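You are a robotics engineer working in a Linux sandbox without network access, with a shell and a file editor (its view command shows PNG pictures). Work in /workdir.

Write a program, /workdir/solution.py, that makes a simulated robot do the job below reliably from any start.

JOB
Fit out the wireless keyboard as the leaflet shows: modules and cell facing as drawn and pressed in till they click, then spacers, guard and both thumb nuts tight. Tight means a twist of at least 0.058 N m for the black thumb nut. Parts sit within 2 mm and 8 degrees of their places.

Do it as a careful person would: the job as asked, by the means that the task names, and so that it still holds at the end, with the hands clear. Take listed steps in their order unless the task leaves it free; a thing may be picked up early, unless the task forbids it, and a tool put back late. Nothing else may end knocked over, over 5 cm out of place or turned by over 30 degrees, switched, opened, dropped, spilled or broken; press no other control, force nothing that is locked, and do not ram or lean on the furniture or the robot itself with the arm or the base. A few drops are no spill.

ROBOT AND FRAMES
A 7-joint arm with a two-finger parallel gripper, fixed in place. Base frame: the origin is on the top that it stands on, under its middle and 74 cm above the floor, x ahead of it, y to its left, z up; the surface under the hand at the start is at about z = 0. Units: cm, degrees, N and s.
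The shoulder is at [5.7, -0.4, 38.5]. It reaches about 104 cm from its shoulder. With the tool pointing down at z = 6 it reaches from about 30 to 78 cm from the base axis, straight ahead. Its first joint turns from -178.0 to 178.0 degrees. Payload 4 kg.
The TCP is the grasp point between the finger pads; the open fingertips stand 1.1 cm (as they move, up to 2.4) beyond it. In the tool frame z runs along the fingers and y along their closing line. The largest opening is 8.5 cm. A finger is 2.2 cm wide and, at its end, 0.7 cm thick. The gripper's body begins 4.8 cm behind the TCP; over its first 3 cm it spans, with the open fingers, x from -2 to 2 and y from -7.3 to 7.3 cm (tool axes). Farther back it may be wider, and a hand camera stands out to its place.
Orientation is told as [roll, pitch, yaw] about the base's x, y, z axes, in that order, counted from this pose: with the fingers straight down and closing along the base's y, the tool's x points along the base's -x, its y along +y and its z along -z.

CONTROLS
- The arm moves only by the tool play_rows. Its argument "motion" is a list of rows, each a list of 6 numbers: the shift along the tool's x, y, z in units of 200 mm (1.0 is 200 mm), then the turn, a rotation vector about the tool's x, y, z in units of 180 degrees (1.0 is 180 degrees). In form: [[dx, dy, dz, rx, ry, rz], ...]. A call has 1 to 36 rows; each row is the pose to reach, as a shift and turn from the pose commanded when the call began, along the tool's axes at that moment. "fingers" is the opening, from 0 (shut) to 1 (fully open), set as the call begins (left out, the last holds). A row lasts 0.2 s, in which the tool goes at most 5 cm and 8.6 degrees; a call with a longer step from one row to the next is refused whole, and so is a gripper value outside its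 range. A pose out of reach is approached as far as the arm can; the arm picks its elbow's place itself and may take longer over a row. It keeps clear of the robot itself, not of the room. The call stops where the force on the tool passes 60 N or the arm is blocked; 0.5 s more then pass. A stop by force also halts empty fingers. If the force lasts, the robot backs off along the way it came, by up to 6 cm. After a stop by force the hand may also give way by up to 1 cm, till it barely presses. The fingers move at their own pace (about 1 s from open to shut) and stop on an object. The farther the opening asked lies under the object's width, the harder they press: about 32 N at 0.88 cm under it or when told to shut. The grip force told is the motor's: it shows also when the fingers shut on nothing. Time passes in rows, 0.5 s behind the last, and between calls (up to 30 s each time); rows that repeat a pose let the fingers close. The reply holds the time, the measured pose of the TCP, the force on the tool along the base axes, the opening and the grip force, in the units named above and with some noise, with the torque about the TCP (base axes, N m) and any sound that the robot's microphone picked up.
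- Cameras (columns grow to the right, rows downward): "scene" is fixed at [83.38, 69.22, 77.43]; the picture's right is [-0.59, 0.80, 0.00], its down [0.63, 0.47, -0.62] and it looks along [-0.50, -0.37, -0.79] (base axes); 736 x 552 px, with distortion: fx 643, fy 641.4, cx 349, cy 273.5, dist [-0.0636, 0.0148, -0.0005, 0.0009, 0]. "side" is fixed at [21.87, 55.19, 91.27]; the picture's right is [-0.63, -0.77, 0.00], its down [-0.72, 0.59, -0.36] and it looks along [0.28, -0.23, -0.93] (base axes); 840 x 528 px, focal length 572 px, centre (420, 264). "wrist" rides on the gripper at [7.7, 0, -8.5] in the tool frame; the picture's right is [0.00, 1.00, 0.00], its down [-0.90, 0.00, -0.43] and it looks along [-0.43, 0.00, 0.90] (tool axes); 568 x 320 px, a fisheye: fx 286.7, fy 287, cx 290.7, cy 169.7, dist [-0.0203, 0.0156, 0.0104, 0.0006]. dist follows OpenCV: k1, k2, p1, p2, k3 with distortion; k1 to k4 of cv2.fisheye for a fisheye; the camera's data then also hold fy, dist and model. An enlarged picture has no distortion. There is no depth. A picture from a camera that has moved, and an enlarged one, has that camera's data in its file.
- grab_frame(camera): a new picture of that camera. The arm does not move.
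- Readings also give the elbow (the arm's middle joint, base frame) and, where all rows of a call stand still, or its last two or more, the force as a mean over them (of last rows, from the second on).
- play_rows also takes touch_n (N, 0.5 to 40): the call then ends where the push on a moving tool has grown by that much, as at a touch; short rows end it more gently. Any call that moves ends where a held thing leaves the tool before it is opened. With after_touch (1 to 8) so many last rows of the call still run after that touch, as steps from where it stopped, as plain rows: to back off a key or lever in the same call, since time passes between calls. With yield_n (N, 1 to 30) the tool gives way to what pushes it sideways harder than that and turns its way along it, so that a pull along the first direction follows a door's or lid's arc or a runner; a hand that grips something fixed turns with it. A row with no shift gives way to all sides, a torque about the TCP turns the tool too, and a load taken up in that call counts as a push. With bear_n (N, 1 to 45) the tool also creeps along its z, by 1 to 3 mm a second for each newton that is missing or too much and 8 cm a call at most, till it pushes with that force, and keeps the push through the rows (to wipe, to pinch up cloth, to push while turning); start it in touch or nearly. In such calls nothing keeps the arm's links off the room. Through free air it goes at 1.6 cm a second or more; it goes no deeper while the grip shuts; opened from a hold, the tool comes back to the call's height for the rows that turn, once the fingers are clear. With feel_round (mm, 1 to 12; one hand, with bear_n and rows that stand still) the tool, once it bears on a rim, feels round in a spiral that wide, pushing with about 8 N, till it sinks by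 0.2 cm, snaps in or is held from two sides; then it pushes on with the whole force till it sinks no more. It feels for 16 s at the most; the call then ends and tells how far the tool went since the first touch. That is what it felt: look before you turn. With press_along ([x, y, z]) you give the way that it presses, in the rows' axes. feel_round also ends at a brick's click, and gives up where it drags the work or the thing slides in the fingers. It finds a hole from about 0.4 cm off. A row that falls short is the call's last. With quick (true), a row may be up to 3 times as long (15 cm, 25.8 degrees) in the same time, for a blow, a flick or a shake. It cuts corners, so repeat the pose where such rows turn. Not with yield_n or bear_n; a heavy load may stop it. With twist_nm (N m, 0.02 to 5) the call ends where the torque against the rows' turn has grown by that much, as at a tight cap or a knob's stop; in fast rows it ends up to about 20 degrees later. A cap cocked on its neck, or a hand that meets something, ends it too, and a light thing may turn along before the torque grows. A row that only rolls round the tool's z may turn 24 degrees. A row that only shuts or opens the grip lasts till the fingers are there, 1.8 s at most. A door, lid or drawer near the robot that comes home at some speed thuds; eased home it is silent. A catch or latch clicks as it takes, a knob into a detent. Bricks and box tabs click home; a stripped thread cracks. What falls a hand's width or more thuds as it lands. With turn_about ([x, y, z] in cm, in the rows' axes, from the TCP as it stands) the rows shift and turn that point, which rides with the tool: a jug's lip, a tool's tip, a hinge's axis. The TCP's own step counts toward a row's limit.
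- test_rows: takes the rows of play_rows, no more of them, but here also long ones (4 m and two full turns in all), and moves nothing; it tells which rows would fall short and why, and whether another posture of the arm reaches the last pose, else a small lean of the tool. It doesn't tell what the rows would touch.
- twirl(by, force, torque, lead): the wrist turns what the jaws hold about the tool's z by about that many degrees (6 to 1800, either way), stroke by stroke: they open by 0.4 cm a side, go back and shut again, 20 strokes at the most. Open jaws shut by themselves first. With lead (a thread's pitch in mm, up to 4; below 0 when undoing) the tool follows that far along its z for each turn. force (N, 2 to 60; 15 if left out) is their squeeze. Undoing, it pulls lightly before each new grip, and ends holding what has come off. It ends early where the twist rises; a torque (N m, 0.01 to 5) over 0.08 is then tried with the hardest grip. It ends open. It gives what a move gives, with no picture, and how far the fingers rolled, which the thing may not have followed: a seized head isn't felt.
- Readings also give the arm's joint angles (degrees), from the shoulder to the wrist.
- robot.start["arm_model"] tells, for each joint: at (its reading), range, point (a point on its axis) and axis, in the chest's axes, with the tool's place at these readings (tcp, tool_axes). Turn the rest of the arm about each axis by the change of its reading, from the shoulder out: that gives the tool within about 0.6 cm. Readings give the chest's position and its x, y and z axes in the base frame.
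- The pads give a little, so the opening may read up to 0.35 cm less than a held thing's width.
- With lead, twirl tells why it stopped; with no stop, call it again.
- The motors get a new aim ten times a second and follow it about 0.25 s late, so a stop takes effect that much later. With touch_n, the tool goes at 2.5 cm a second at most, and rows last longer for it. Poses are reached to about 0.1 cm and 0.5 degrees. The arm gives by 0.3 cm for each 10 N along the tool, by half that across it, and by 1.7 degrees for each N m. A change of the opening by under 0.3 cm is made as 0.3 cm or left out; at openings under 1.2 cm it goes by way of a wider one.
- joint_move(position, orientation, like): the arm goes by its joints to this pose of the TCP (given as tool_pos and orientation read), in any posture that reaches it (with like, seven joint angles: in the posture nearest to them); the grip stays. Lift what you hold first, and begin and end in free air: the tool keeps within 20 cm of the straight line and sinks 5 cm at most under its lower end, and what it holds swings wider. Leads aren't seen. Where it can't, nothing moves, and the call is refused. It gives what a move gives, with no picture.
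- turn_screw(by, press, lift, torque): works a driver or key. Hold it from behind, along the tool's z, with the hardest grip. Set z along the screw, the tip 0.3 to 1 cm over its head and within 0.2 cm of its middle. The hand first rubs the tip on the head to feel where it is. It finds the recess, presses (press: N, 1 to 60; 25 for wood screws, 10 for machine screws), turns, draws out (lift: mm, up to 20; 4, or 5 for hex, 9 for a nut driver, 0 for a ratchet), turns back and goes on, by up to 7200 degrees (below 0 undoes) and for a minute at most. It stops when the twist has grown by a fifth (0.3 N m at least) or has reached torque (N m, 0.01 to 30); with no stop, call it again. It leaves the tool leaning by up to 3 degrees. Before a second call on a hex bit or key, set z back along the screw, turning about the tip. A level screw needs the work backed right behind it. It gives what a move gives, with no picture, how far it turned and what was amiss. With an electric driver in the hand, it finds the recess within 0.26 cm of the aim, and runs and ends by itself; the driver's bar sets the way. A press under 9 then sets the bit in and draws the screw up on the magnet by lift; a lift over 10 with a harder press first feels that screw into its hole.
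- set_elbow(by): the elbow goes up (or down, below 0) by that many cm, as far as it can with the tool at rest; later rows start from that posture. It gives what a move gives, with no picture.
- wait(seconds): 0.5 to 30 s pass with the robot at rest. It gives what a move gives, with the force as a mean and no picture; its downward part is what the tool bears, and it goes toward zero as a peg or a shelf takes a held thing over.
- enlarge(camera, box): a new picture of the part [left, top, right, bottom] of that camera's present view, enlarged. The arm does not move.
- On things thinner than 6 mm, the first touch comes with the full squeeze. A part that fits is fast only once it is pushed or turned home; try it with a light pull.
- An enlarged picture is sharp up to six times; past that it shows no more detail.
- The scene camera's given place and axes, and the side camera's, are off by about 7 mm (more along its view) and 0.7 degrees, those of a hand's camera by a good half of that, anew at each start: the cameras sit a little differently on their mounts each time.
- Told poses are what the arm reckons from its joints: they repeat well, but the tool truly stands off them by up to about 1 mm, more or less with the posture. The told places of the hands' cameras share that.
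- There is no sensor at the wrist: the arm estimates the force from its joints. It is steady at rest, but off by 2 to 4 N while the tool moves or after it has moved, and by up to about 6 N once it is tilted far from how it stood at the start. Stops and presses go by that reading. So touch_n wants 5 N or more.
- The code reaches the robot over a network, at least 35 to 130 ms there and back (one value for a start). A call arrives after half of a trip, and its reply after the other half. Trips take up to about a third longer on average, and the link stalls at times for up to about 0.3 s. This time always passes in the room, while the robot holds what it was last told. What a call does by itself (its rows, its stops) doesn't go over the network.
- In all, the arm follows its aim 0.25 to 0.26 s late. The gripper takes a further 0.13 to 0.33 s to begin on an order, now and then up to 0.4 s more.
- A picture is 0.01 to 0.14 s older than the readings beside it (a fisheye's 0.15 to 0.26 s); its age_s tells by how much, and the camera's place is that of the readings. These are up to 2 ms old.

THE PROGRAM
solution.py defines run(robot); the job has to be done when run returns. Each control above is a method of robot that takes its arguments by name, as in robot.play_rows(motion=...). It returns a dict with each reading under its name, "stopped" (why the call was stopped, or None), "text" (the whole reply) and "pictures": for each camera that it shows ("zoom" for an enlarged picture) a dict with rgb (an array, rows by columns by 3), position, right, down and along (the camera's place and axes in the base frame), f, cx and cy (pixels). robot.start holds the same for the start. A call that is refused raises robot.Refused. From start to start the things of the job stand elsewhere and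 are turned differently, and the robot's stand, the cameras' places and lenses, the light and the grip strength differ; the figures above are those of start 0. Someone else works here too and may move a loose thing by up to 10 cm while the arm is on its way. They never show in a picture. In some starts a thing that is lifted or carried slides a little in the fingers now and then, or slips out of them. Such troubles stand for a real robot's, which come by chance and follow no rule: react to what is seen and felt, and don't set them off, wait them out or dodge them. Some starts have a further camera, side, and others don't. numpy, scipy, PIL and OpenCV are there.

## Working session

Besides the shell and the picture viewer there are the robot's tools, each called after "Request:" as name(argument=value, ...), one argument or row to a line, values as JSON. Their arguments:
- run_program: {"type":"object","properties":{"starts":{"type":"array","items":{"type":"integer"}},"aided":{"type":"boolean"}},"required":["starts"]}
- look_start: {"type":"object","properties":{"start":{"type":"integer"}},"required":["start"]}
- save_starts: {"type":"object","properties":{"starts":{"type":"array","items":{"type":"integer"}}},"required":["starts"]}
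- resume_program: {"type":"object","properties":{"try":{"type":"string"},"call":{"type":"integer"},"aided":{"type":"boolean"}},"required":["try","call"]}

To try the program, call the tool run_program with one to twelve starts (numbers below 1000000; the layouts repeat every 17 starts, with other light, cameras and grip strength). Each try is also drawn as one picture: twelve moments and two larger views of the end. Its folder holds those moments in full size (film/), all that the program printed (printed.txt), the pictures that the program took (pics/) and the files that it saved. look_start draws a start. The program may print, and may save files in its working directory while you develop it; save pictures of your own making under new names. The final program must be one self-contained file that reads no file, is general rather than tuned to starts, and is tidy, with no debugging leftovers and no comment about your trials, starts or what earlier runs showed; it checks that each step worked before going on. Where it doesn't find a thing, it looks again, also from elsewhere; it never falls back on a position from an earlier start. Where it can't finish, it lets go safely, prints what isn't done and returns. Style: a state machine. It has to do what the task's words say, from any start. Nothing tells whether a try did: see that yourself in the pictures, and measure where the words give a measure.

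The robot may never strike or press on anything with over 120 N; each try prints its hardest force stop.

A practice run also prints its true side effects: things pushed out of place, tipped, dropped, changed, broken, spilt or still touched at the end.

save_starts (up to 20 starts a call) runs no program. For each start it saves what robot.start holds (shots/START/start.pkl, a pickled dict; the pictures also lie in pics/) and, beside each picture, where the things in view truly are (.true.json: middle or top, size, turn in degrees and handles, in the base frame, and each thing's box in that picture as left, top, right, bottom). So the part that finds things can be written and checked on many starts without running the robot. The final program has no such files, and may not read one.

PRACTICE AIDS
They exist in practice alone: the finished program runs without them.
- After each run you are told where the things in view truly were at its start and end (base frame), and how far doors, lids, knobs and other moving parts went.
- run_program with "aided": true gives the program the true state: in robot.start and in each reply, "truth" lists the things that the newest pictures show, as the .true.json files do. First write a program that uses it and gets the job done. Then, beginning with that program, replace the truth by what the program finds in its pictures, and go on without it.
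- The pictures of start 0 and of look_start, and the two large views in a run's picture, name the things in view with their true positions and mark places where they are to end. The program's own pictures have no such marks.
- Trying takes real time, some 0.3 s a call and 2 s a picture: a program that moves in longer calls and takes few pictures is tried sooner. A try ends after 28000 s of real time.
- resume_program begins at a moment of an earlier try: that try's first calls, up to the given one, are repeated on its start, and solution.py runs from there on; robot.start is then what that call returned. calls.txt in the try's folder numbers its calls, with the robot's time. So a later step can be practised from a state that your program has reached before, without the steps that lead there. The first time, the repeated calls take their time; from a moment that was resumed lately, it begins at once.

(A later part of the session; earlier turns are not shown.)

```bash
cd /workdir; cat src/s1_models.py; cat src/s2_vision.py
```

```text
# ---------------------------------------------------------------- the things

COLOURS = dict(white=(200, 200, 200), black=(35, 35, 38), hole=(5, 5, 5), blue=(30, 50, 130), red=(150, 40, 35),
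               purple=(80, 35, 110), gold=(170, 135, 65), steel=(120, 120, 120), unseen=(170, 170, 160))

# Each paint's shades, from the dullest to the one under glare.
SHADES = dict(blue=[(12, 22, 60), (25, 42, 105), (70, 80, 145), (165, 168, 200)],
              red=[(70, 12, 14), (140, 30, 34), (160, 85, 92), (215, 175, 185)],
              purple=[(45, 18, 70), (90, 45, 130), (130, 100, 160), (185, 165, 205)],
              green=[(8, 42, 18), (28, 95, 48), (60, 160, 95), (85, 170, 115)],
              gold=[(22, 35, 10), (55, 65, 22), (100, 75, 22), (185, 135, 45), (235, 210, 110)],
              black=[(8, 18, 14), (12, 12, 12), (30, 30, 33), (65, 65, 72)],
              steel=[(85, 85, 85), (140, 140, 145), (245, 245, 255)],
              hole=[(0, 0, 0), (12, 7, 3)])

TELLTALES = dict(blue=dict(blue=1), red=dict(red=1), purple=dict(purple=1, black=0.3, gold=0.3), cell=dict(green=1, red=1),
                 spacer=dict(gold=1), nut=dict(black=1))

# The kit's frame lies on the table under the middle of the green board: x to the right, y toward the leaflet.
BOARD_TOP, DECK, ROW = 1.0, 2.2, -0.65
SOCKET_TOP, STUD_TOP, STUDS, HOLDER = DECK + 0.7, DECK + 2.89, (-9.4, 9.4), -5.8
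SOCKETS = dict(blue=(-1.6, 1.052, 1.675, 0.762, 12), red=(2.3, 0.921, 0.914, 0.635, 6), purple=(6.0, 0.67, 1.294, 0.381, 9))


def keyboard_solids():
    solids = [("white", box(span(10.2), (-5.0, 2.17), (DECK - 0.01, DECK))),
              ("unseen", box(span(9.65), (-10.4, -4.65), (DECK, DECK + 1.65)))]
    for paint, (x, half_x, half_y, row, count) in SOCKETS.items():
        solids += [(paint, box(span(half_x + 0.257, x), span(half_y + 0.257, ROW), (DECK, DECK + 0.003))),
                   ("black", box(span(half_x, x), span(half_y, ROW), (DECK, SOCKET_TOP)))]
    for x in STUDS:
        solids += [("gold", rod(0.553, (DECK, DECK + 0.003), 24, (x, ROW))),
                   ("steel", np.vstack([rod(0.198, (DECK, STUD_TOP - 0.19), 16, (x, ROW)), ring(0.08, STUD_TOP, 16, (x, ROW))]))]
    solids.append(("black", box(span(0.941, HOLDER), span(2.843, ROW), (DECK, DECK + 0.163))))
    for paint, side in (("red", 1), ("black", -1)):
        solids.append((paint, box(span(0.589, HOLDER), span(0.137, ROW + side * 2.708), (DECK, DECK + 1.378))))
        solids += [("steel", box(span(0.084, HOLDER + x), span(0.3, ROW + side * 1.8), (DECK, DECK + 1.08))) for x in (-0.841, 0.841)]
    return solids


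def fixture_solids():
    """The keyboard's nest, and the foam blocks, pegs, rails and pins that the parts came on."""
    wood = [box(span(11.1), (-11.5, 3.0), (0, DECK - 0.2))]
    wood += [box(span(0.2, x), span(0.3, y), (0, 1.65)) for x in span(0.93, -17.5) for y in span(1.8, -4)]
    wood += [box(span(0.3, x), span(2.2, 8.5), (0, 1.7)) for x in span(6.4)]
    wood += [rod(0.17, (0, 2.0), 8, (x, y)) for x in (17, 23) for y in (4.5, -4)]
    foam = [box(span(half_x, x), span(half_y, y), (0, 1.7))
            for x, y, half_x, half_y in ((-23.5, 5.5, 1.05, 1.7), (-17.5, 5.5, 0.92, 0.95), (-23.5, -4, 0.67, 1.3))]
    return [("gold", points) for points in wood] + [("black", points) for points in foam]


def leaflet_solids():
    """A leaning sheet on a prop, printed with a frame of panels; its origin lies under the middle of its foot."""
    face = pose([0, 0, 0.3], turn(X * 60))
    panels = [box(x, y, (0, 0.01)) for x in ((-20.1, 0), (0, 20.1)) for y in ((1.0, 9.75), (9.75, 18.45), (18.45, 27.25))]
    return [("paper", carry(face, points)) for points in panels + [box(span(21), (0.15, 30.3), (-0.4, 0))]] \
        + [("unseen", [(x, y, z) for x in span(20.9) for y, z in ((0.6, 0), (15.4, 26), (19.5, 0))])]


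KEYBOARD = Shape(keyboard_solids(), 0.15)
BOARD = Shape([("mat", box(span(29), span(11.5), (0, BOARD_TOP)))], 50)
FIXTURES = Shape(fixture_solids(), 5)
LEAFLET = Shape(leaflet_solids(), 0.5)
STAND = Shape([("unseen", box((-9, 15), (-12, 23), (0, 10.3))), ("unseen", rod(6, (0, 30), 8, (6, 0))),
               ("unseen", rod(5, (0, 90), 8, (-3, 17)))], 50)
LEAFLET_ZONE = Shape([("unseen", [(x, y, z) for x in (-34, 34) for y, z in ((12, 0), (26, 27), (40, 27), (40, 0))])], 50)


def module_solids(paint, half_x, half_y, fittings, pads=True):
    """A module's frame lies in the middle of its board; its marked end is toward y."""
    row, count = SOCKETS[paint][3:]
    solids = [(paint, box(span(half_x), span(half_y), span(0.08)))]
    solids += [(finish, box(span(half), y, (0.08, top))) for finish, half, y, top in fittings]
    for x in (-row, row):
        solids.append(("black", box(span(0.125, x), span(0.127 * count), (-0.33, -0.08))))
        for y in (np.arange(count) - (count - 1) / 2) * 0.254:
            solids.append(("gold", box(span(0.034, x), span(0.034, y), (-0.88, -0.33))))
            solids += [("gold", rod(0.097, (0.08, 0.082), 12, (x, y)))] * pads
    return solids


def lying(points):
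    return points[:, [0, 2, 1]]


SHAPES = dict(
    blue=Shape(module_solids("blue", 0.9, 1.65, [("steel", 0.41, (1.04, 1.7), 0.4), ("black", 0.35, (-0.6, 0.1), 0.175)])),
    red=Shape(module_solids("red", 0.8, 1.4, [("steel", 0.485, (-1.18, 0.28), 0.3)])),
    purple=Shape(module_solids("purple", 0.7, 1.9, [("black", 0.6, (-1.8, 1.2), 0.295), ("gold", 0.45, (1.2, 1.91), 0.195)], False)),
    cell=Shape([("green", lying(rod(0.705, (-2.33, 1.25)))), ("red", lying(rod(0.705, (1.25, 2.34)))),
                ("steel", lying(rod(0.7, (-2.48, -2.33)))), ("steel", lying(rod(0.27, (2.34, 2.48))))]),
    spacer=Shape([("gold", rod(0.6, span(1.0), 6)), ("hole", rod(0.22, span(1.002), 6))]),
    nut=Shape([("black", np.vstack([rod(0.79, (-0.28, 0.34)), rod(0.73, (-0.35, 0.42)), ring(0.44, -0.45)])), ("black", rod(0.44, (-0.88, -0.45))),
               ("hole", rod(0.21, (-0.882, 0.422)))]))
SHAPES["guard"] = Shape([("glass", np.vstack([rod(0.5, span(0.15), 16, (x, y)) for x in span(9.7) for y in span(2.2)]))]
                        + [("glass", rod(0.22, span(0.15), 16, (x, 0))) for x in STUDS], 0.12)
MARKS = dict(dict.fromkeys(SOCKETS, [1.5 * Y, -1.5 * Y, X]), cell=[2 * Y, -2 * Y], spacer=[Z, -Z], nut=[Z, -Z])

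# The grips from straight above with which a part can be seated: the pads' offsets along it, and their depths below its origin.
SEATING_GRIPS = dict(dict.fromkeys(SOCKETS, ((0, -0.3, 0.3, -0.6, 0.6), (0.2,))), cell=((0, -0.25, 0.25), (0.45, 0.3)),
                     spacer=((0, -0.4, 0.4), (0.4, 0.1, -0.2)), nut=((0,), (0.5, 0.3)), guard=((1.4,), (0.4, 0.2, 0.05)))

# ---------------------------------------------------------------- pictures

class View:
    """An enlarged picture and the pose of the camera that took it."""

    def __init__(self, picture, correction, white=(1, 1, 1)):
        axes = np.array([picture["right"], picture["down"], picture["along"]]).T
        self.told = pose(picture["position"], Rotation.from_matrix(axes).as_matrix())
        self.pose = self.told @ correction
        self.f, self.centre = picture["f"], np.array([picture["cx"], picture["cy"]])
        self.image = cv2.GaussianBlur(np.float32(picture["rgb"] / white), (0, 0), 0.8)
        self.size = np.array(self.image.shape[1::-1])
        self.masks = []

    @property
    def eye(self):
        return self.pose[:3, 3]

    def project(self, points):
        q = (points - self.eye) @ self.pose[:3, :3]
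        return q[..., :2] / np.maximum(q[..., 2:], 1e-3) * self.f + self.centre

    def rays(self, pixels):
        flat = (pixels - self.centre) / self.f
        return unit(np.concatenate([flat, np.ones_like(flat[..., :1])], -1) @ self.pose[:3, :3].T)

    def holds(self, pixels, border=3):
        return ((pixels >= border) & (pixels < self.size - border)).all(-1)

    def scale(self, point):
        """Pixels for each cm at that point."""
        return self.f / ((point - self.eye) @ self.pose[:3, 2])

    def sample(self, pixels, blur=0.0):
        image = cv2.GaussianBlur(self.image, (0, 0), blur) if blur > 0.5 else self.image
        pixels = pixels.astype(np.float32)
        return cv2.remap(image, pixels[..., 0], pixels[..., 1], cv2.INTER_LINEAR, borderMode=cv2.BORDER_REPLICATE)

    def edge_map(self, faint):
        """At each pixel a vector at twice the angle of the edge there, of length 1 for a clear one."""
        smooth = cv2.GaussianBlur(self.image, (0, 0), 1.1)
        dx, dy = (cv2.Sobel(smooth, -1, *order) / (smooth.mean(2, keepdims=True) + 40) for order in ((1, 0), (0, 1)))
        twofold = np.dstack([(dx * dx - dy * dy).sum(2), 2 * (dx * dy).sum(2)])
        return twofold / (norm(twofold)[..., None] + faint)

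    def cast(self, shape, T, rays):
        return shape.cast(carry(inverse(T), self.eye), rays @ T[:3, :3])

    def hidden(self, rays, depth):
        """Which rays meet one of the things in front (masks) short of the given depth."""
        covered = np.zeros(len(rays), bool)
        for shape, T in self.masks:
            covered |= self.cast(shape, T, rays)[1] < depth
        return covered


def outline(shape, T, view, fine=True):
    """The edge points that the view shows, with their pixels and their normals in the picture."""
    index = shape.edges_seen(carry(inverse(T), view.eye), fine)
    points = carry(T, shape.dots[index])
    pixels = view.project(points)
    normals = unit(view.project(points + 0.01 * shape.tangents[index] @ T[:3, :3].T) - pixels)[:, ::-1] * [-1, 1]
    keep = view.holds(pixels, 5)
    for side in (-4, 4):
        keep &= ~view.hidden(view.rays(pixels + side * normals), norm(points - view.eye))
    return points[keep], pixels[keep], normals[keep]


def edge_offsets(view, pixels, normals, reach):
    """Along each normal, the offset of the nearest clear edge and its contrast."""
    steps = np.arange(-np.ceil(reach) - 2, np.ceil(reach) + 3)
    line = pixels[:, None] + normals[:, None] * steps[:, None]
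    across = (normals[:, ::-1] * [1, -1])[:, None]
    colour = sum(view.sample(line + w * across) for w in (-2, 0, 2)) / 3
    slope = norm(colour[:, 2:] - colour[:, :-2]) / ((colour[:, 2:] + colour[:, :-2]).mean(2) / 2 + 40)
    before, here, after = slope[:, :-2], slope[:, 1:-1], slope[:, 2:]
    steps = steps[2:-2]
    merit = np.minimum(here, 0.4) * ((here >= before) & (here > after)) * np.exp(-0.5 * (steps / (0.6 * reach)) ** 2)
    pick = np.arange(len(pixels)), merit.argmax(1)
    fine = 0.5 * (before - after)[pick] / ((before + after - 2 * here)[pick] - 1e-9)
    return steps[pick[1]] + np.clip(fine, -0.5, 0.5), here[pick] * (merit[pick] > 0)


class Fit:
    """A pose laid on the edges in pictures. support is the share of the outline that the pictures bear out.

    doubt tells how far the pose may be from T: three shifts along the axes given, and three turns about them.
    """

    def __init__(self, shape, T, views, reaches, doubt=(1, 1, 1, 20, 20, 20), axes=np.eye(3)):
        play = [0.03 * view.scale(T[:3, 3]) if len(views) > 1 else 1e-3 for view in views for _ in "uv"]
        frame = block_diag(axes, axes, np.eye(len(play)))
        prior = frame / np.square(np.r_[doubt, play]) @ frame.T
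        self.pose, self.support, self.certainty = T, 0.0, prior[:6, :6]
        self.slips = np.zeros((len(views), 2))
        for reach in reaches:
            J, offsets, contrast = (np.concatenate(column) for column in zip(*(
                self.equations(shape, view, k, reach) for k, view in enumerate(views))))
            if len(J) < 10:
                return
            clear = np.clip((contrast - 0.02) / 0.08, 0, 1)
            step, pull = np.zeros(len(prior)), prior @ np.r_[gap(self.pose, T), -self.slips.ravel()]
            for width in np.maximum(0.7, 0.6 * reach * 0.75 ** np.arange(6)):
                weights = clear / (1 + ((offsets - J @ step) / width) ** 2) ** 2 / 4
                normal = J.T @ (J * weights[:, None]) + prior
                step = np.linalg.solve(normal, J.T @ (weights * offsets) + pull)
            self.pose, self.certainty = nudged(self.pose, step[:3], step[3:6]), normal[:6, :6]
            self.slips += step[6:].reshape(-1, 2)
            self.support = np.mean(clear * (np.abs(offsets - J @ step) < 1.2))

    def equations(self, shape, view, k, reach):
        points, pixels, normals = outline(shape, self.pose, view, reach < 6)
        if not len(points):
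            return np.zeros((0, 6 + self.slips.size)), [], []
        shift = np.stack([((view.project(points + 1e-4 * e) - pixels) * normals).sum(1) for e in (X, Y, Z)], 1) / 1e-4
        spin = np.radians(np.cross(points - self.pose[:3, 3], shift))
        slip = np.kron(np.eye(len(self.slips))[k], normals)
        return (np.hstack([shift, spin, slip]), *edge_offsets(view, pixels + self.slips[k], normals, reach))


def pixel_grid(low, high, step):
    return np.dstack(np.meshgrid(np.arange(low[0], high[0], step), np.arange(low[1], high[1], step)))


def slide_onto(shape, T, view, reach, grain=0.15):
    """Slides a drawing of the shape over the picture by up to reach; gives the pose and how alike they are there."""
    middle = carry(T, shape.corners.mean(0))
    step = max(2.0, grain * view.scale(middle))
    corners = view.project(carry(T, shape.corners))
    low, high = np.maximum(corners.min(0), 0), np.minimum(corners.max(0), view.size)
    if (high - low).min() < 8 * step:
        return T, 0.0
    grid = pixel_grid(low, high, step)
    rays = view.rays(grid.reshape(-1, 2))
    solid, depth = view.cast(shape, T, rays)
    drawing = np.float32([np.mean(COLOURS[paint]) for paint in shape.paints])[solid].reshape(grid.shape[:2])
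    known = (np.isfinite(depth) & ~view.hidden(rays, depth)).reshape(grid.shape[:2]).astype(np.float32)
    margin = int(reach * view.scale(middle) / step) + 1
    seen = view.sample(pixel_grid(low - margin * step, high + margin * step, step), step / 2).mean(2)
    alike = np.nan_to_num(cv2.matchTemplate(seen, drawing, cv2.TM_CCOEFF_NORMED, mask=known), posinf=0, neginf=0)
    _, best, _, at = cv2.minMaxLoc(alike)
    ray = view.rays(view.project(middle) + (np.array(at) - margin) * step)
    return nudged(T, view.eye + ray * (middle - view.eye)[2] / ray[2] - middle), best


def sweep(shape, T, views, reach, turns, step=0.3):
    """The poses, shifted on the level and turned, in which a large shape's outline best meets the edges."""
    maps = [cv2.GaussianBlur(view.edge_map(0.1), (0, 0), 0.5 * step * view.scale(T[:3, 3])) for view in views]
    seen = [shape.edges_seen(carry(inverse(T), view.eye)) for view in views]
    seen = [index[np.linspace(0, len(index) - 1, 150).astype(int)] for index in seen]
    shifts = box(np.arange(-reach[0], reach[0], step), np.arange(-reach[1], reach[1], step), [0]) @ T[:3, :3].T
    found = []
    for spin in turns:
        turned, merit = nudged(T, spin=Z * spin), 0
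        for view, edges, index in zip(views, maps, seen):
            points = carry(turned, shape.dots[index])
            a, b = unit(view.project(points + 0.01 * shape.tangents[index] @ turned[:3, :3].T) - view.project(points)).T
            q = np.float32((points - view.eye) @ view.pose[:3, :3]) + np.float32(shifts @ view.pose[:3, :3])[:, None]
            met = cv2.remap(edges, q[..., :2] / q[..., 2:] * np.float32(view.f) + np.float32(view.centre), None, cv2.INTER_NEAREST)
            merit = merit + met.reshape(len(q), -1) @ np.float32(np.c_[b * b - a * a, -2 * a * b].ravel())
        found.append((merit.max(), nudged(turned, shifts[merit.argmax()])))
    return [T for _, T in sorted(found, key=lambda entry: -entry[0])[:3]]


def tint(colours):
    """Colours in terms that shade changes little: two ratios and a muted brightness."""
    logs = np.log(np.asarray(colours, np.float32) + 10)
    return np.stack([logs[..., 0] - logs[..., 1], logs[..., 2] - logs[..., 1], 0.15 * logs.mean(-1)], -1)


def likeness(tints, paint):
    """From 0 to 1, how well each tint goes with the range of the paint's shades."""
    least = np.full(tints.shape[:-1], np.inf, np.float32)
    shades = tint(SHADES[paint])
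    for a, b in zip(shades, shades[1:]):
        share = np.clip((tints - a) @ (b - a) / ((b - a) @ (b - a)), 0, 1)
        least = np.minimum(least, norm(tints - a - share[..., None] * (b - a)))
    return 1 / (1 + (least / 0.1) ** 4)


def commonness(tints, examples):
    """From 0 to 1, how usual each tint is among the examples, or among their shadows."""
    def cells(values):
        return tuple(np.clip((values - [-1, -1, 0.3]) / 0.025, 0, [79, 79, 23]).astype(int).reshape(-1, 3).T)

    counts = np.zeros((80, 80, 24))
    for darker, weight in enumerate((1, 0.6, 0.4, 0.2, 0.1, 0.04)):
        np.add.at(counts, cells(examples - [0, 0, 0.03 * darker]), weight / len(examples))
    return np.tanh(gaussian_filter(counts, (1.2, 1.2, 0.8))[cells(tints)] / 0.001).reshape(tints.shape[:-1])


class Pattern:
    """Spots on a shape's faces and dots on its long edges, with the directions from which each one shows."""

    def __init__(self, shape, marks):
        self.marks = np.array(marks)
        dice = np.random.default_rng(0)
        hulls = [ConvexHull(points) for points in shape.solids]
        triangles = np.vstack([hull.points[hull.simplices] for hull in hulls])
        areas = norm(np.cross(triangles[:, 1] - triangles[:, 0], triangles[:, 2] - triangles[:, 0])) / 2
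        pick = np.searchsorted(np.cumsum(areas), (np.arange(500) + 0.5) / 500 * areas.sum())
        spots = (triangles[pick] * dice.dirichlet((1, 1, 1), 500)[..., None]).sum(1)
        normals = np.vstack([hull.equations[:, :3] for hull in hulls])[pick] * areas.sum() / 500
        paints = np.repeat(shape.paints, [len(hull.simplices) for hull in hulls])[pick]
        self.directions = unit(dice.normal(size=(400, 3)))
        exposed = np.array([shape.cast(eye, unit(spots - eye))[1] > norm(spots - eye) - 0.001 for eye in 19 * self.directions])
        keep = exposed.any(0)
        self.spots, self.normals, self.exposed = np.float32(spots[keep]), np.float32(normals[keep]), exposed[:, keep]
        self.paints, self.layers = np.unique(paints[keep], return_inverse=True)
        seen = [shape.edges_seen(eye, False) for eye in 19 * self.directions]
        picks = np.array([index[np.linspace(0, len(index) - 1, 100).astype(int)] for index in seen])
        self.dots, self.tangents = np.float32(shape.dots[picks]), np.float32(shape.tangents[picks])
        self.length = np.array([len(index) for index in seen]) * 0.1


class Match:
    """Rates many poses of a pattern at once by the colours and the edges in one view."""
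    STEP = 4

    def __init__(self, pattern, view, centre, radius):
        self.pattern, self.view, self.scale = pattern, view, view.scale(centre) / self.STEP
        grid = pixel_grid((0, 0), view.size, self.STEP)
        tints = tint(view.sample(grid, 1.5))
        shown = ~view.hidden(view.rays(grid.reshape(-1, 2)), norm(centre - view.eye) + 0.5).reshape(grid.shape[:2])
        around = shown & (norm(grid - view.project(centre)) > radius * view.scale(centre))
        usual = commonness(tints, tints[around if around.sum() > 500 else shown])
        maps = [np.clip(np.log((likeness(tints, paint) + 0.02) / (usual + 0.02)) / 3, -1, 1) for paint in pattern.paints]
        maps += list(cv2.resize(view.edge_map(0.3), grid.shape[1::-1], interpolation=cv2.INTER_AREA).transpose(2, 0, 1))
        self.sharp = np.float32(maps) * shown

    def blur(self, width):
        self.maps = gaussian_filter(self.sharp, (0, width * self.scale, width * self.scale))
        self.maps[-2:] *= np.hypot(1, 1.6 * width * self.scale)
        self.maps[:, [0, -1]] = self.maps[:, :, [0, -1]] = 0

    def rate(self, R, t, slip=(0, 0)):
        pattern, view = self.pattern, self.view
        toward = np.float32((unit(view.eye - t)[:, None] @ R)[:, 0])
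        side = (toward @ pattern.directions.T).argmax(1)
        axes, origin = np.float32(R.transpose(0, 2, 1) @ view.pose[:3, :3]), np.float32((t - view.eye) @ view.pose[:3, :3])[:, None]

        def cells(q):
            return [np.clip((q[..., k] / q[..., 2] * view.f + view.centre[k] + slip[k]) / self.STEP + 0.5, 0, size - 1).astype(np.int32)
                    for k, size in zip((1, 0), self.maps.shape[1:])]

        rows, columns = cells(pattern.spots @ axes + origin)
        colour = (np.maximum(toward @ pattern.normals.T, 0) * pattern.exposed[side] * self.maps[pattern.layers, rows, columns]).sum(1)
        rows, columns = cells(pattern.dots[side] @ axes + origin)
        a, b = np.moveaxis((pattern.tangents[side] @ axes)[..., :2], 2, 0)
        edge = (b * b - a * a) * self.maps[-2, rows, columns] - 2 * a * b * self.maps[-1, rows, columns]
        return colour + 0.25 * pattern.length[side] * (edge - 0.3 * (a * a + b * b)).mean(1)


def breed(matches, R, t, freedom, count):
    """Breeds the best from many guesses at a pose; gives the leading ones that differ from each other."""
    dice, marks = np.random.default_rng(0), matches[0].pattern.marks
    for width, kept, rounds in ((0.2, 200, 4), (0.1, 80, 5), (0.05, 30, 6), (0.025, 12, 6)):
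        for match in matches:
            match.blur(width)
        merit = sum(match.rate(R, t) for match in matches)
        leaders = distinct(marks @ R.transpose(0, 2, 1) + t[:, None], merit, kept)
        R, t, merit = R[leaders], t[leaders], merit[leaders]
        for _ in range(rounds):
            steps = width * dice.uniform(0.2, 1, (12 * len(R), 1)) * dice.normal(size=(12 * len(R), 6)) @ freedom
            young_R, young_t = Rotation.from_rotvec(steps[:, 3:]).as_matrix() @ np.tile(R, (12, 1, 1)), np.tile(t, (12, 1)) + steps[:, :3]
            young = sum(match.rate(young_R, young_t) for match in matches)
            best = young.reshape(12, -1).argmax(0) * len(R) + np.arange(len(R))
            better = young[best] > merit
            R[better], t[better], merit[better] = young_R[best[better]], young_t[best[better]], young[best[better]]
    return [pose(t[k], R[k]) for k in distinct(marks @ R.transpose(0, 2, 1) + t[:, None], merit, count)]


def distinct(marks, merit, count):
    order, leaders = np.argsort(-merit), []
    while len(order) and len(leaders) < count:
        leaders.append(order[0])
        order = order[norm(marks[order] - marks[order[0]]).max(1) > 0.3]
    return leaders


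@functools.lru_cache(None)
def pattern_of(kind):
    return Pattern(SHAPES[kind], MARKS[kind])


def best_fit(fits, matches):
    """Of (odds, fit) pairs the likeliest fit; its credit is how well both edges and colours bear it out."""
    for odds, fit in fits:
        merit = np.mean([match.rate(fit.pose[None, :3, :3], fit.pose[None, :3, 3], slip) for match, slip in zip(matches, fit.slips)])
        fit.credit = odds * fit.support * merit
    return max((fit for _, fit in fits), key=lambda fit: fit.credit)


def recognise(kind, views, spot, ground):
    """The fit of a part that lies about there: at rest on the ground or, less likely, leaning on something."""
    shape, dice, count = SHAPES[kind], np.random.default_rng(0), 10000
    matches = [Match(pattern_of(kind), view, spot, shape.radius + 1) for view in views]
    R, t = Rotation.random(count, random_state=0).as_matrix(), spot + dice.normal(size=(count, 3)) * [0.55, 0.55, 0.35]
    fits = [(0.88, Fit(shape, T, views, (12, 8, 6, 4, 3, 2))) for T in breed(matches, R, t, np.eye(6), 3)]
    rest = (R[:, 2] @ shape.ups.T).argmax(1)
    R = Rotation.from_rotvec(dice.uniform(0, 2 * np.pi, (count, 1)) * Z).as_matrix() @ np.array([righting(up) for up in shape.ups])[rest]
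    t[:, 2] = ground + shape.heights[rest]
    fits += [(1.0, Fit(shape, T, views, (10, 8, 6, 4, 3, 2), (1, 1, 0.03, 0.3, 0.3, 20)))
             for T in breed(matches, R, t, np.diag([1, 1, 0, 0, 0, 1]), 4)]
    return best_fit(fits, matches)


def follow(kind, view, T, hand):
    """The fit of a held part that should be at T, but may have slid or swung between the pads."""
    shape, dice, count, axes = SHAPES[kind], np.random.default_rng(0), 2000, hand[:3, :3]
    if kind == "guard":
        guesses = [nudged(T, axes @ [x, 0, 0], axes @ [0, tilt, 0]) for x in (0, -0.6, 0.6) for tilt in (0, -4, 4, -9, 9)]
        fits = [Fit(shape, guess, [view], (6, 4, 3, 2), (0.3, 0.01, 0.03, 0.1, 1.5, 0.2), axes) for guess in guesses]
        return max(fits, key=lambda fit: fit.support * (1.1 if fit is fits[0] else 1))
    matches = [Match(pattern_of(kind), view, T[:3, 3], shape.radius + 1)]
    freedom = np.diag([1, 0, 1, 0, 1, 0]) @ block_diag(axes, axes).T
    steps = 0.35 * dice.normal(size=(count, 6)) @ freedom
    others = breed(matches, Rotation.from_rotvec(steps[:, 3:]).as_matrix() @ T[:3, :3], T[:3, 3] + steps[:, :3], freedom, 3)
    return best_fit([(1.0 if guess is T else 0.85, Fit(shape, guess, [view], (14, 10, 6, 4, 3, 2), (0.15, 0.1, 0.06, 1, 2, 2), axes))
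                     for guess in [T] + others], matches)


def blobs(kind, views, room, middle, radius):
    """Spots that stand out in the part's colours where no known thing has them, the strongest first."""
    grid = pixel_grid(middle[:2] - radius, middle[:2] + radius, 0.25)
    points = np.dstack([grid, room.floor(grid.reshape(-1, 2), ("board", "keyboard")).reshape(grid.shape[:2]) + 0.7])
    strength, shown = 0, 0
    for view in views:
        pixels = view.project(points)
        rays, tints = view.rays(pixels.reshape(-1, 2)), tint(view.sample(pixels, 0.08 * view.scale(middle)))
        known = room.paints_met(view.eye, rays).reshape(grid.shape[:2])
        clear = view.holds(pixels) & ~view.hidden(rays, np.inf).reshape(known.shape) & (known != "paper")
        marks = 0
        for paint, weight in TELLTALES[kind].items():
            like = likeness(tints, paint)
            like -= cv2.morphologyEx(cv2.GaussianBlur(like, (0, 0), 1), cv2.MORPH_OPEN, np.ones((13, 13)))
            marks += weight * np.maximum(like, 0) * cv2.erode(np.uint8(clear & (known != paint)), np.ones((4, 4)))
        marks *= np.where(np.isin(known, ("", "mat")), 1, 0.4)
        strength, shown = strength + np.sqrt(gaussian_filter(marks, 1.6 * SHAPES[kind].radius + 0.5)), shown + clear
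    strength = (strength / np.maximum(shown, 1.5)) ** 2
    peaks = (strength == cv2.dilate(strength, np.ones((9, 9)))) & (strength > 0.012)
    return sorted(zip(strength[peaks], points[peaks]), key=lambda peak: -peak[0])
```

```bash
cd /workdir; cat src/s3_arm.py; cat src/s5_eyes.py
```

```text
# ---------------------------------------------------------------- the arm

HOME = np.diag([-1.0, 1.0, -1.0])
FULL_OPENING = 8.5
PAD_WIDTH, PAD_THICKNESS, PAD_LENGTH = 2.2, 0.72, 3.75


def tip_depth(opening):
    """How far the fingertips stand beyond the TCP."""
    return np.sqrt(5.71 ** 2 - (opening / 2 - 0.53) ** 2) - 3.285


def finger_boxes(opening):
    """The pads, their backs and the links, as spans along the tool's axes."""
    tip, y = tip_depth(opening), opening / 2
    one = [(span(PAD_WIDTH / 2), (y, y + PAD_THICKNESS), (tip - PAD_LENGTH, tip)),
           (span(0.75), (y + PAD_THICKNESS, y + 1.35), (tip - PAD_LENGTH, tip - 0.55)),
           (span(1.9), (y, y + 1.6), (tip - 7.0, tip - PAD_LENGTH)),
           (span(1.4), (y + 1.6, y + 3.4), (tip - 7.0, tip - PAD_LENGTH))]
    return one + [(x, (-b, -a), z) for x, (a, b), z in one]


HAND_BODY = np.vstack([skin(span(2.0), span(7.5), (-9.6, -4.7), 1.5), rod(3.9, np.arange(-27, -9, 2.0), 12),
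                       skin((-5.5, -3.0), span(2.2), (-12.4, -8.2), 1.5), skin((6.3, 9.8), span(1.5), (-11.7, -8.1), 1.2),
                       skin((3.3, 7.8), span(5.0), (-17.2, -13.8), 2.0), rod(5.5, (-29, -32, -35), 12)])


@functools.lru_cache(None)
def finger_points(opening):
    return np.vstack([skin(*spans, 0.3 if k % 4 < 2 else 1.0) for k, spans in enumerate(finger_boxes(opening))])


class Kinematics:
    def __init__(self, start):
        model, chest = start["arm_model"], pose(start["chest position"], np.array(start["chest axes"]).T)
        self.at, (self.low, self.high) = np.array(model["at"]), np.array(model["range"]).T
        self.points, self.axes = carry(chest, model["point"]), unit(np.array(model["axis"]) @ chest[:3, :3].T)
        self.tool = chest @ pose(model["tcp"], np.array(model["tool_axes"]).T)
        self.wrist = carry(inverse(self.tool), self.points[5])
        self.shoulder = self.points[1]
        self.upper, self.fore = norm(self.points[3] - self.points[1]), norm(self.points[5] - self.points[3])

    def forward(self, q):
        """The tool's pose, and a point on each joint's axis with its direction."""
        T, points, axes = np.eye(4), [], []
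        for point, axis, change in zip(self.points, self.axes, q - self.at):
            points.append(T[:3, :3] @ point + T[:3, 3])
            axes.append(T[:3, :3] @ axis)
            R = turn(axis * change)
            T = T @ pose(point - R @ point, R)
        return T @ self.tool, np.array(points), np.array(axes)

    def stretch(self, T):
        """The share of the arm's length that this pose takes up."""
        return norm(carry(T, self.wrist) - self.shoulder) / (self.upper + self.fore)

    def postures(self, T, swings=(0, 20, -20, 45, -45)):
        """Joint angles for the pose, with the elbow up or swung aside by the third joint."""
        wrist = carry(T, self.wrist)
        out = wrist - self.shoulder
        cosine = (out @ out - self.upper ** 2 - self.fore ** 2) / (2 * self.upper * self.fore)
        if not -0.8 < cosine < 0.95:
            return
        bend = np.degrees(np.arccos(cosine))
        lean = angle(out, Z) - heading([self.upper + self.fore * cosine, self.fore * np.sqrt(1 - cosine ** 2)])
        for swing in swings:
            q = np.array([heading(out), lean, swing, bend, 0, 0, 0])
            for _ in range(12):
                straight, points, axes = self.forward(q)
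                if norm(wrist - points[5]) < 0.1:
                    break
                J = np.radians(np.cross(axes, points[5] - points))[[0, 1, 3]].T
                q[[0, 1, 3]] += np.clip(np.linalg.lstsq(J, wrist - points[5], rcond=None)[0], -25, 25)
            else:
                continue
            frame = np.array([np.cross(axes[5], axes[4]), axes[5], axes[4]])
            M = frame @ T[:3, :3] @ straight[:3, :3].T @ frame.T
            first, middle = heading(M[:2, 2]), angle(M[:, 2], Z)
            last = heading((turn(-Y * middle) @ turn(-Z * first) @ M)[:, 0])
            for ends in ([first, middle, last], [first + 180, -middle, last + 180]):
                angles = wrap(np.r_[q[:4], ends])
                if self.slack(angles) > 3:
                    yield angles

    def slack(self, q):
        return np.minimum(q - self.low, self.high - q).min()

    def links(self, q):
        """The tool's pose, and points along the middle of the upper arm, the forearm and the wrist."""
        T, points, _ = self.forward(q)
        chain = points[[1, 3, 5, 6]]
        return T, np.vstack([np.linspace(a, b, 8) for a, b in zip(chain, chain[1:])])


class Arm:
    """The robot's controls in terms of poses, with its newest readings."""

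    def __init__(self, robot):
        self.robot, self.clicks, self.still = robot, 0, True
        self.note(robot.start)

    def note(self, reply):
        self.reply = reply
        self.pose = pose(reply["tool_pos"], Rotation.from_euler("xyz", reply["orientation"], degrees=True).as_matrix() @ HOME)
        self.joints, self.opening, self.stopped = np.array(reply["joint angles"]), reply["opening"], reply["stopped"]
        self.clicks += any(line.startswith("heard") and ("snap" in line or "click" in line) for line in reply["text"].split("\n"))

    def call(self, control, **arguments):
        try:
            self.note(getattr(self.robot, control)(**arguments))
        except self.robot.Refused as refusal:
            raise Refusal(f"{control} was refused: {refusal}")
        self.still = control == "wait"
        if "heard" in self.reply["text"]: print("   ", [l for l in self.reply["text"].split("\n") if "heard" in l])  #dbg

    def motion(self, poses):
        """The rows that lead through the poses; their turns count on past a half turn."""
        rows, spin = [], np.zeros(3)
        for T in poses:
            step = gap(np.eye(4), inverse(self.pose) @ T)
            spin = min((step[3:], step[3:] - 360 * unit(step[3:])), key=lambda option: norm(option - spin))
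            rows.append(np.r_[step[:3] / 20, spin / 180].tolist())
        return rows

    def reaches(self, poses):
        """Whether the arm could go through the poses from its present posture."""
        try:
            reply = self.robot.test_rows(motion=self.motion(poses))
            if reply.get("would fall short") or not hasattr(self, "shown"): self.shown = note("test", len(poses), reply["text"][:150])  #dbg
            return not reply.get("would fall short")
        except self.robot.Refused:
            return False

    def play(self, poses, **options):
        self.call("play_rows", motion=self.motion(poses), **options)

    def line(self, T, pace):
        """Poses on the straight way to T, at most pace apart."""
        step = gap(self.pose, T)
        count = int(np.clip(np.ceil(max(norm(step[:3]) / pace, norm(step[3:]) / 5)), 1, 35))
        return [nudged(self.pose, step[:3] * share, step[3:] * share) for share in np.arange(1, count + 1) / count] + [T]

    def trace(self, poses):
        for first in range(0, len(poses), 24):
            self.play(poses[first:first + 24])
            if self.stopped:
                raise Setback(self.stopped)
        if norm(gap(self.pose, poses[-1]) * [1, 1, 1, 0.2, 0.2, 0.2]) > 0.8:
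            raise Setback("the hand did not arrive")

    def glide(self, T, pace=1.0):
        self.trace(self.line(T, pace))

    def settle(self, T):
        """Small moves that take up what is left between the hand and the pose."""
        for _ in range(3):
            step = gap(self.pose, T)
            if norm(step[:3]) > 0.06 or norm(step[3:]) > 0.6:
                self.glide(T, 0.3)

    def feel(self, rise, pace, force=6.5):
        """Moves down, or up, and tells whether something was met on the way."""
        self.play(self.line(nudged(self.pose, Z * rise), pace), touch_n=force)
        return bool(self.stopped)

    def bear(self, force, **options):
        self.play([self.pose] * 4, bear_n=force, **options)

    def swing(self, T, q):
        """Goes to the pose by the joints; tells whether the robot took the order."""
        orientation = Rotation.from_matrix(T[:3, :3] @ HOME).as_euler("xyz", degrees=True)
        try:
            self.call("joint_move", position=T[:3, 3].tolist(), orientation=orientation.tolist(), like=q.tolist())
        except Refusal as refusal:  #dbg
            print("   ", str(refusal)[:300])  #dbg
            return False  #dbg
        except Refusal:
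            return False
        if self.stopped or norm(gap(self.pose, T)[:3]) > 1:
            raise Setback(self.stopped or "the hand did not arrive")
        return True

    def fingers(self, opening):
        self.play([self.pose] * 3, fingers=float(np.clip(opening / FULL_OPENING, 0, 1)))

    def rest(self):
        if not self.still:
            self.call("wait", seconds=0.5)

# ---------------------------------------------------------------- looking

class Eyes:
    """Aims the cameras, and learns how they truly sit on their mounts."""

    def __init__(self, robot, arm, pilot, room):
        self.robot, self.arm, self.pilot, self.room = robot, arm, pilot, room
        self.lenses = robot.start["pictures"]
        self.corrections = {camera: np.eye(4) for camera in self.lenses}
        self.white = np.ones(3)
        self.mount = inverse(arm.pose) @ View(self.lenses["wrist"], np.eye(4)).told

    def enlarge(self, camera, corners):
        try:
            picture = self.robot.enlarge(camera=camera, box=[int(round(c)) for c in corners])["pictures"]["zoom"]
        except self.robot.Refused as refusal:
            raise Setback(f"no picture: {refusal}")
        return View(picture, self.corrections[camera], self.white)

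    def overview(self, camera="scene"):
        return self.enlarge(camera, (0, 0, *self.lenses[camera]["rgb"].shape[1::-1]))

    def snap(self, point, radius):
        """A picture from the hand of what lies within radius of the point."""
        self.arm.rest()
        lens = self.lenses["wrist"]
        size = np.array(lens["rgb"].shape[1::-1])
        local = carry(inverse(self.arm.pose @ self.mount @ self.corrections["wrist"]), point)
        middle = unit(local[:2]) * np.radians(angle(local, Z)) * lens["f"] + [lens["cx"], lens["cy"]]
        half = np.clip(lens["f"] * np.arctan(radius / norm(local)), 47, size.min() / 2)
        middle = np.clip(middle, half, size - half)
        view = self.enlarge("wrist", np.r_[middle - half, middle + half])
        fingers = Shape([("black", box(*spans)) for spans in finger_boxes(self.arm.opening)], 10)
        view.masks = [(fingers, self.arm.pose)]
        return view

    def stance(self, point, R, distance, up=0.0, aside=0.0):
        """The hand's pose from which the point appears that many degrees off the picture's middle."""
        sight = self.mount[:3, :3] @ turn([up, aside, 0]) @ Z
        return pose(point - R @ (self.mount[:3, 3] + sight * distance), R)

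    def vantage(self, point, radius, distance, slope, unlike, apart):
        """The handiest pose, with its posture, that shows the point from a side unlike that of the views given."""
        hand, options, best = self.pilot.hand(), [], []
        offsets = list(itertools.product((4, 15), (0, -18, 18))) if radius < 0.3 * distance else [(4, 0)]
        for azimuth, pitch, (up, aside) in itertools.product(range(0, 360, 20), (-15, 0, 15, 30, 50), offsets):
            T = self.stance(point, hand_axes(azimuth, pitch), distance, up, aside)
            back = carry(T, self.mount[:3, 3]) - point
            if slope[0] <= angle(back, Z) <= slope[1] and 0.38 < self.pilot.kinematics.stretch(T) < 0.98 \
                    and all(abs(wrap(heading(back) - heading(view.eye - point))) >= apart for view in unlike):
                step = gap(self.arm.pose, T)
                options.append((norm(step[3:]) + 2 * norm(step[:3]) + abs(pitch), T, point + back))
        for _, T, eye in sorted(options, key=lambda option: option[0]):
            if len(best) < 6 and self.room.in_sight(eye, point[None]) and self.room.clearance(carry(T, hand)) > 2:
                q = self.pilot.posture(T, self.arm.joints)
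                if q is not None:
                    best.append((np.abs(q - self.arm.joints).max() + abs(q[2]), T, q))
        return min(best, key=lambda option: option[0])[1:] if best else None

    def look(self, point, radius, distance=19.0):
        """Pictures of what lies round the point from two sides, as far as the arm can get there."""
        views = []
        for slope, apart, farther in [((26, 46), 65, 1), ((26, 46), 65, 1), ((15, 55), 35, 1), ((10, 60), 25, 1.4)]:
            place = len(views) < 2 and self.vantage(point, radius, distance * farther, slope, views, apart)
            if place:
                self.pilot.travel(*place)
                views.append(self.snap(point, radius))
        return views

    def find_board(self, camera):
        """The kit's rough pose, from the green of the board round the keyboard."""
        view, step = self.overview(camera), 0.5
        ground = pixel_grid((-30, -100), (125, 125), step)
        red, green, blue = np.moveaxis(view.image + 8, 2, 0)
        pixels = view.project(np.dstack([ground, np.full(ground.shape[:2], BOARD_TOP)])).astype(np.float32)
        greenness = np.where((green > 1.2 * red) & (green > 1.02 * blue), 1, -1).astype(np.float32)
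        seen = cv2.remap(greenness, pixels[..., 0], pixels[..., 1], cv2.INTER_LINEAR)
        patch, best = pixel_grid((-36, -36), (36.1, 36.1), step), (-np.inf, None)
        for yaw in range(0, 360, 2):
            x, y = np.moveaxis(patch @ turn(Z * yaw)[:2, :2], 2, 0)
            x = np.abs(x)
            expected = 2.0 * ((x < 29) & (np.abs(y) < 11.5)) - ((x < 32) & (np.abs(y) < 14.5))
            expected[(x < 11) & (y > -11.5) & (y < 2.8)] = -1
            expected[(x < 11) & (y > 5) & (y < 12)] = 0
            _, score, _, at = cv2.minMaxLoc(cv2.matchTemplate(seen, np.float32(expected / np.abs(expected).sum()), cv2.TM_CCORR))
            if score > best[0]:
                best = score, pose([*(ground[at[1], at[0]] + 36), 0], turn(Z * yaw))
        if best[0] < 0.45:
            raise Setback(f"the {camera} camera does not show the kit board")
        return best[1]

    def find_leaflet(self, kit):
        T = self.stance(carry(kit, [0, 19, 5]), hand_axes(heading(kit[:3, 0]) - 90, -22), 45)
        self.pilot.travel(T)
        views = [self.snap(carry(kit, [0, 19, 5]), 40)]
        fit = max((Fit(LEAFLET, guess, views, (6, 4, 3, 2), (1, 1, 0.02, 0.02, 0.02, 2))
                   for guess in sweep(LEAFLET, kit @ pose([0, 17, 0]), views, (15, 6), range(-15, 16))), key=lambda fit: fit.support)
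        if fit.support < 0.5:
            raise Setback("the leaflet was not made out")
        return fit.pose

    def calibrate(self, kit):
        """Views the keyboard from several sides; that gives both its pose and the hand camera's true mount."""
        yaw, sightings = heading(kit[:3, 0]), []
        stances = [(-90, 0, 30)] + [(azimuth, pitch, 21) for azimuth, pitch in
                                    ((-90, -22), (-30, 0), (30, 0), (90, 0), (150, 0), (180, -20), (-150, 0), (-90, 45))]
        while stances:
            middle = carry(kit, [0, ROW, DECK])
            poses = [self.stance(middle, hand_axes(yaw + azimuth, pitch), distance, 6) for azimuth, pitch, distance in stances]
            postures = [self.pilot.posture(T, self.arm.joints) for T in poses]
            k = int(np.argmin([np.inf if q is None else abs(q - self.arm.joints).max() for q in postures])) if sightings else 0
            stances.pop(k)
            if postures[k] is None or self.room.clearance(carry(poses[k], self.pilot.hand())) < 2:
                continue
            self.pilot.travel(poses[k], postures[k])
            view = self.snap(middle, 8.5 if sightings else 15)
            rough, alike = slide_onto(KEYBOARD, kit, view, 2 if sightings else 7)
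            fit = Fit(KEYBOARD, rough, [view], (10, 8, 6, 4, 3, 2), (1, 1, 1, 2, 2, 4))
            if alike > 0.4 and fit.support > 0.4:
                kit = kit if sightings else level(fit.pose, 0)
                sightings.append((view, fit))
        if len(sightings) < 5:
            raise Setback("the keyboard was not made out from enough sides")
        kit, views = self.solve_mount(sightings, kit), [view for view, _ in sightings]
        for reaches in ((10, 8, 6, 4, 3, 2), (5, 3, 2)):
            for view in views:
                view.pose = view.told @ self.corrections["wrist"]
            fits = [Fit(KEYBOARD, kit, [view], reaches, (0.3, 0.3, 0.3, 1, 1, 1)) for view in views]
            best = max(fit.support for fit in fits)
            kit = self.solve_mount([(view, fit) for view, fit in zip(views, fits) if fit.support > 0.85 * best], kit)
        deck = carry(kit, box(np.linspace(-8, 8, 33), (-3.9, -3.6, 1.6), [DECK]))
        colours = np.vstack([view.sample(view.project(deck)[None])[0] for view in views])
        self.white = self.white * np.median(colours / colours[:, 1:2], axis=0)
        return kit

    def solve_mount(self, sightings, kit):
        play = np.diag(np.square([0.03, 0.03, 0.03, 0.06, 0.06, 0.06]))
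        weights = [np.linalg.cholesky(np.linalg.inv(np.linalg.inv(fit.certainty) + play)).T for _, fit in sightings]

        def unpack(x):
            return pose(x[:3], turn(x[3:6])), nudged(kit, x[6:9], Z * x[9])

        def errors(x):
            correction, true_kit = unpack(x)
            return np.concatenate([W @ gap(view.told @ correction @ inverse(view.pose) @ fit.pose, true_kit)
                                   for W, (view, fit) in zip(weights, sightings)] + [x[:6] / 0.5, [unpack(x)[1][2, 3] / 0.1]])

        solved = least_squares(errors, np.zeros(10), loss="soft_l1")
        self.corrections["wrist"], kit = unpack(solved.x)
        return kit
```

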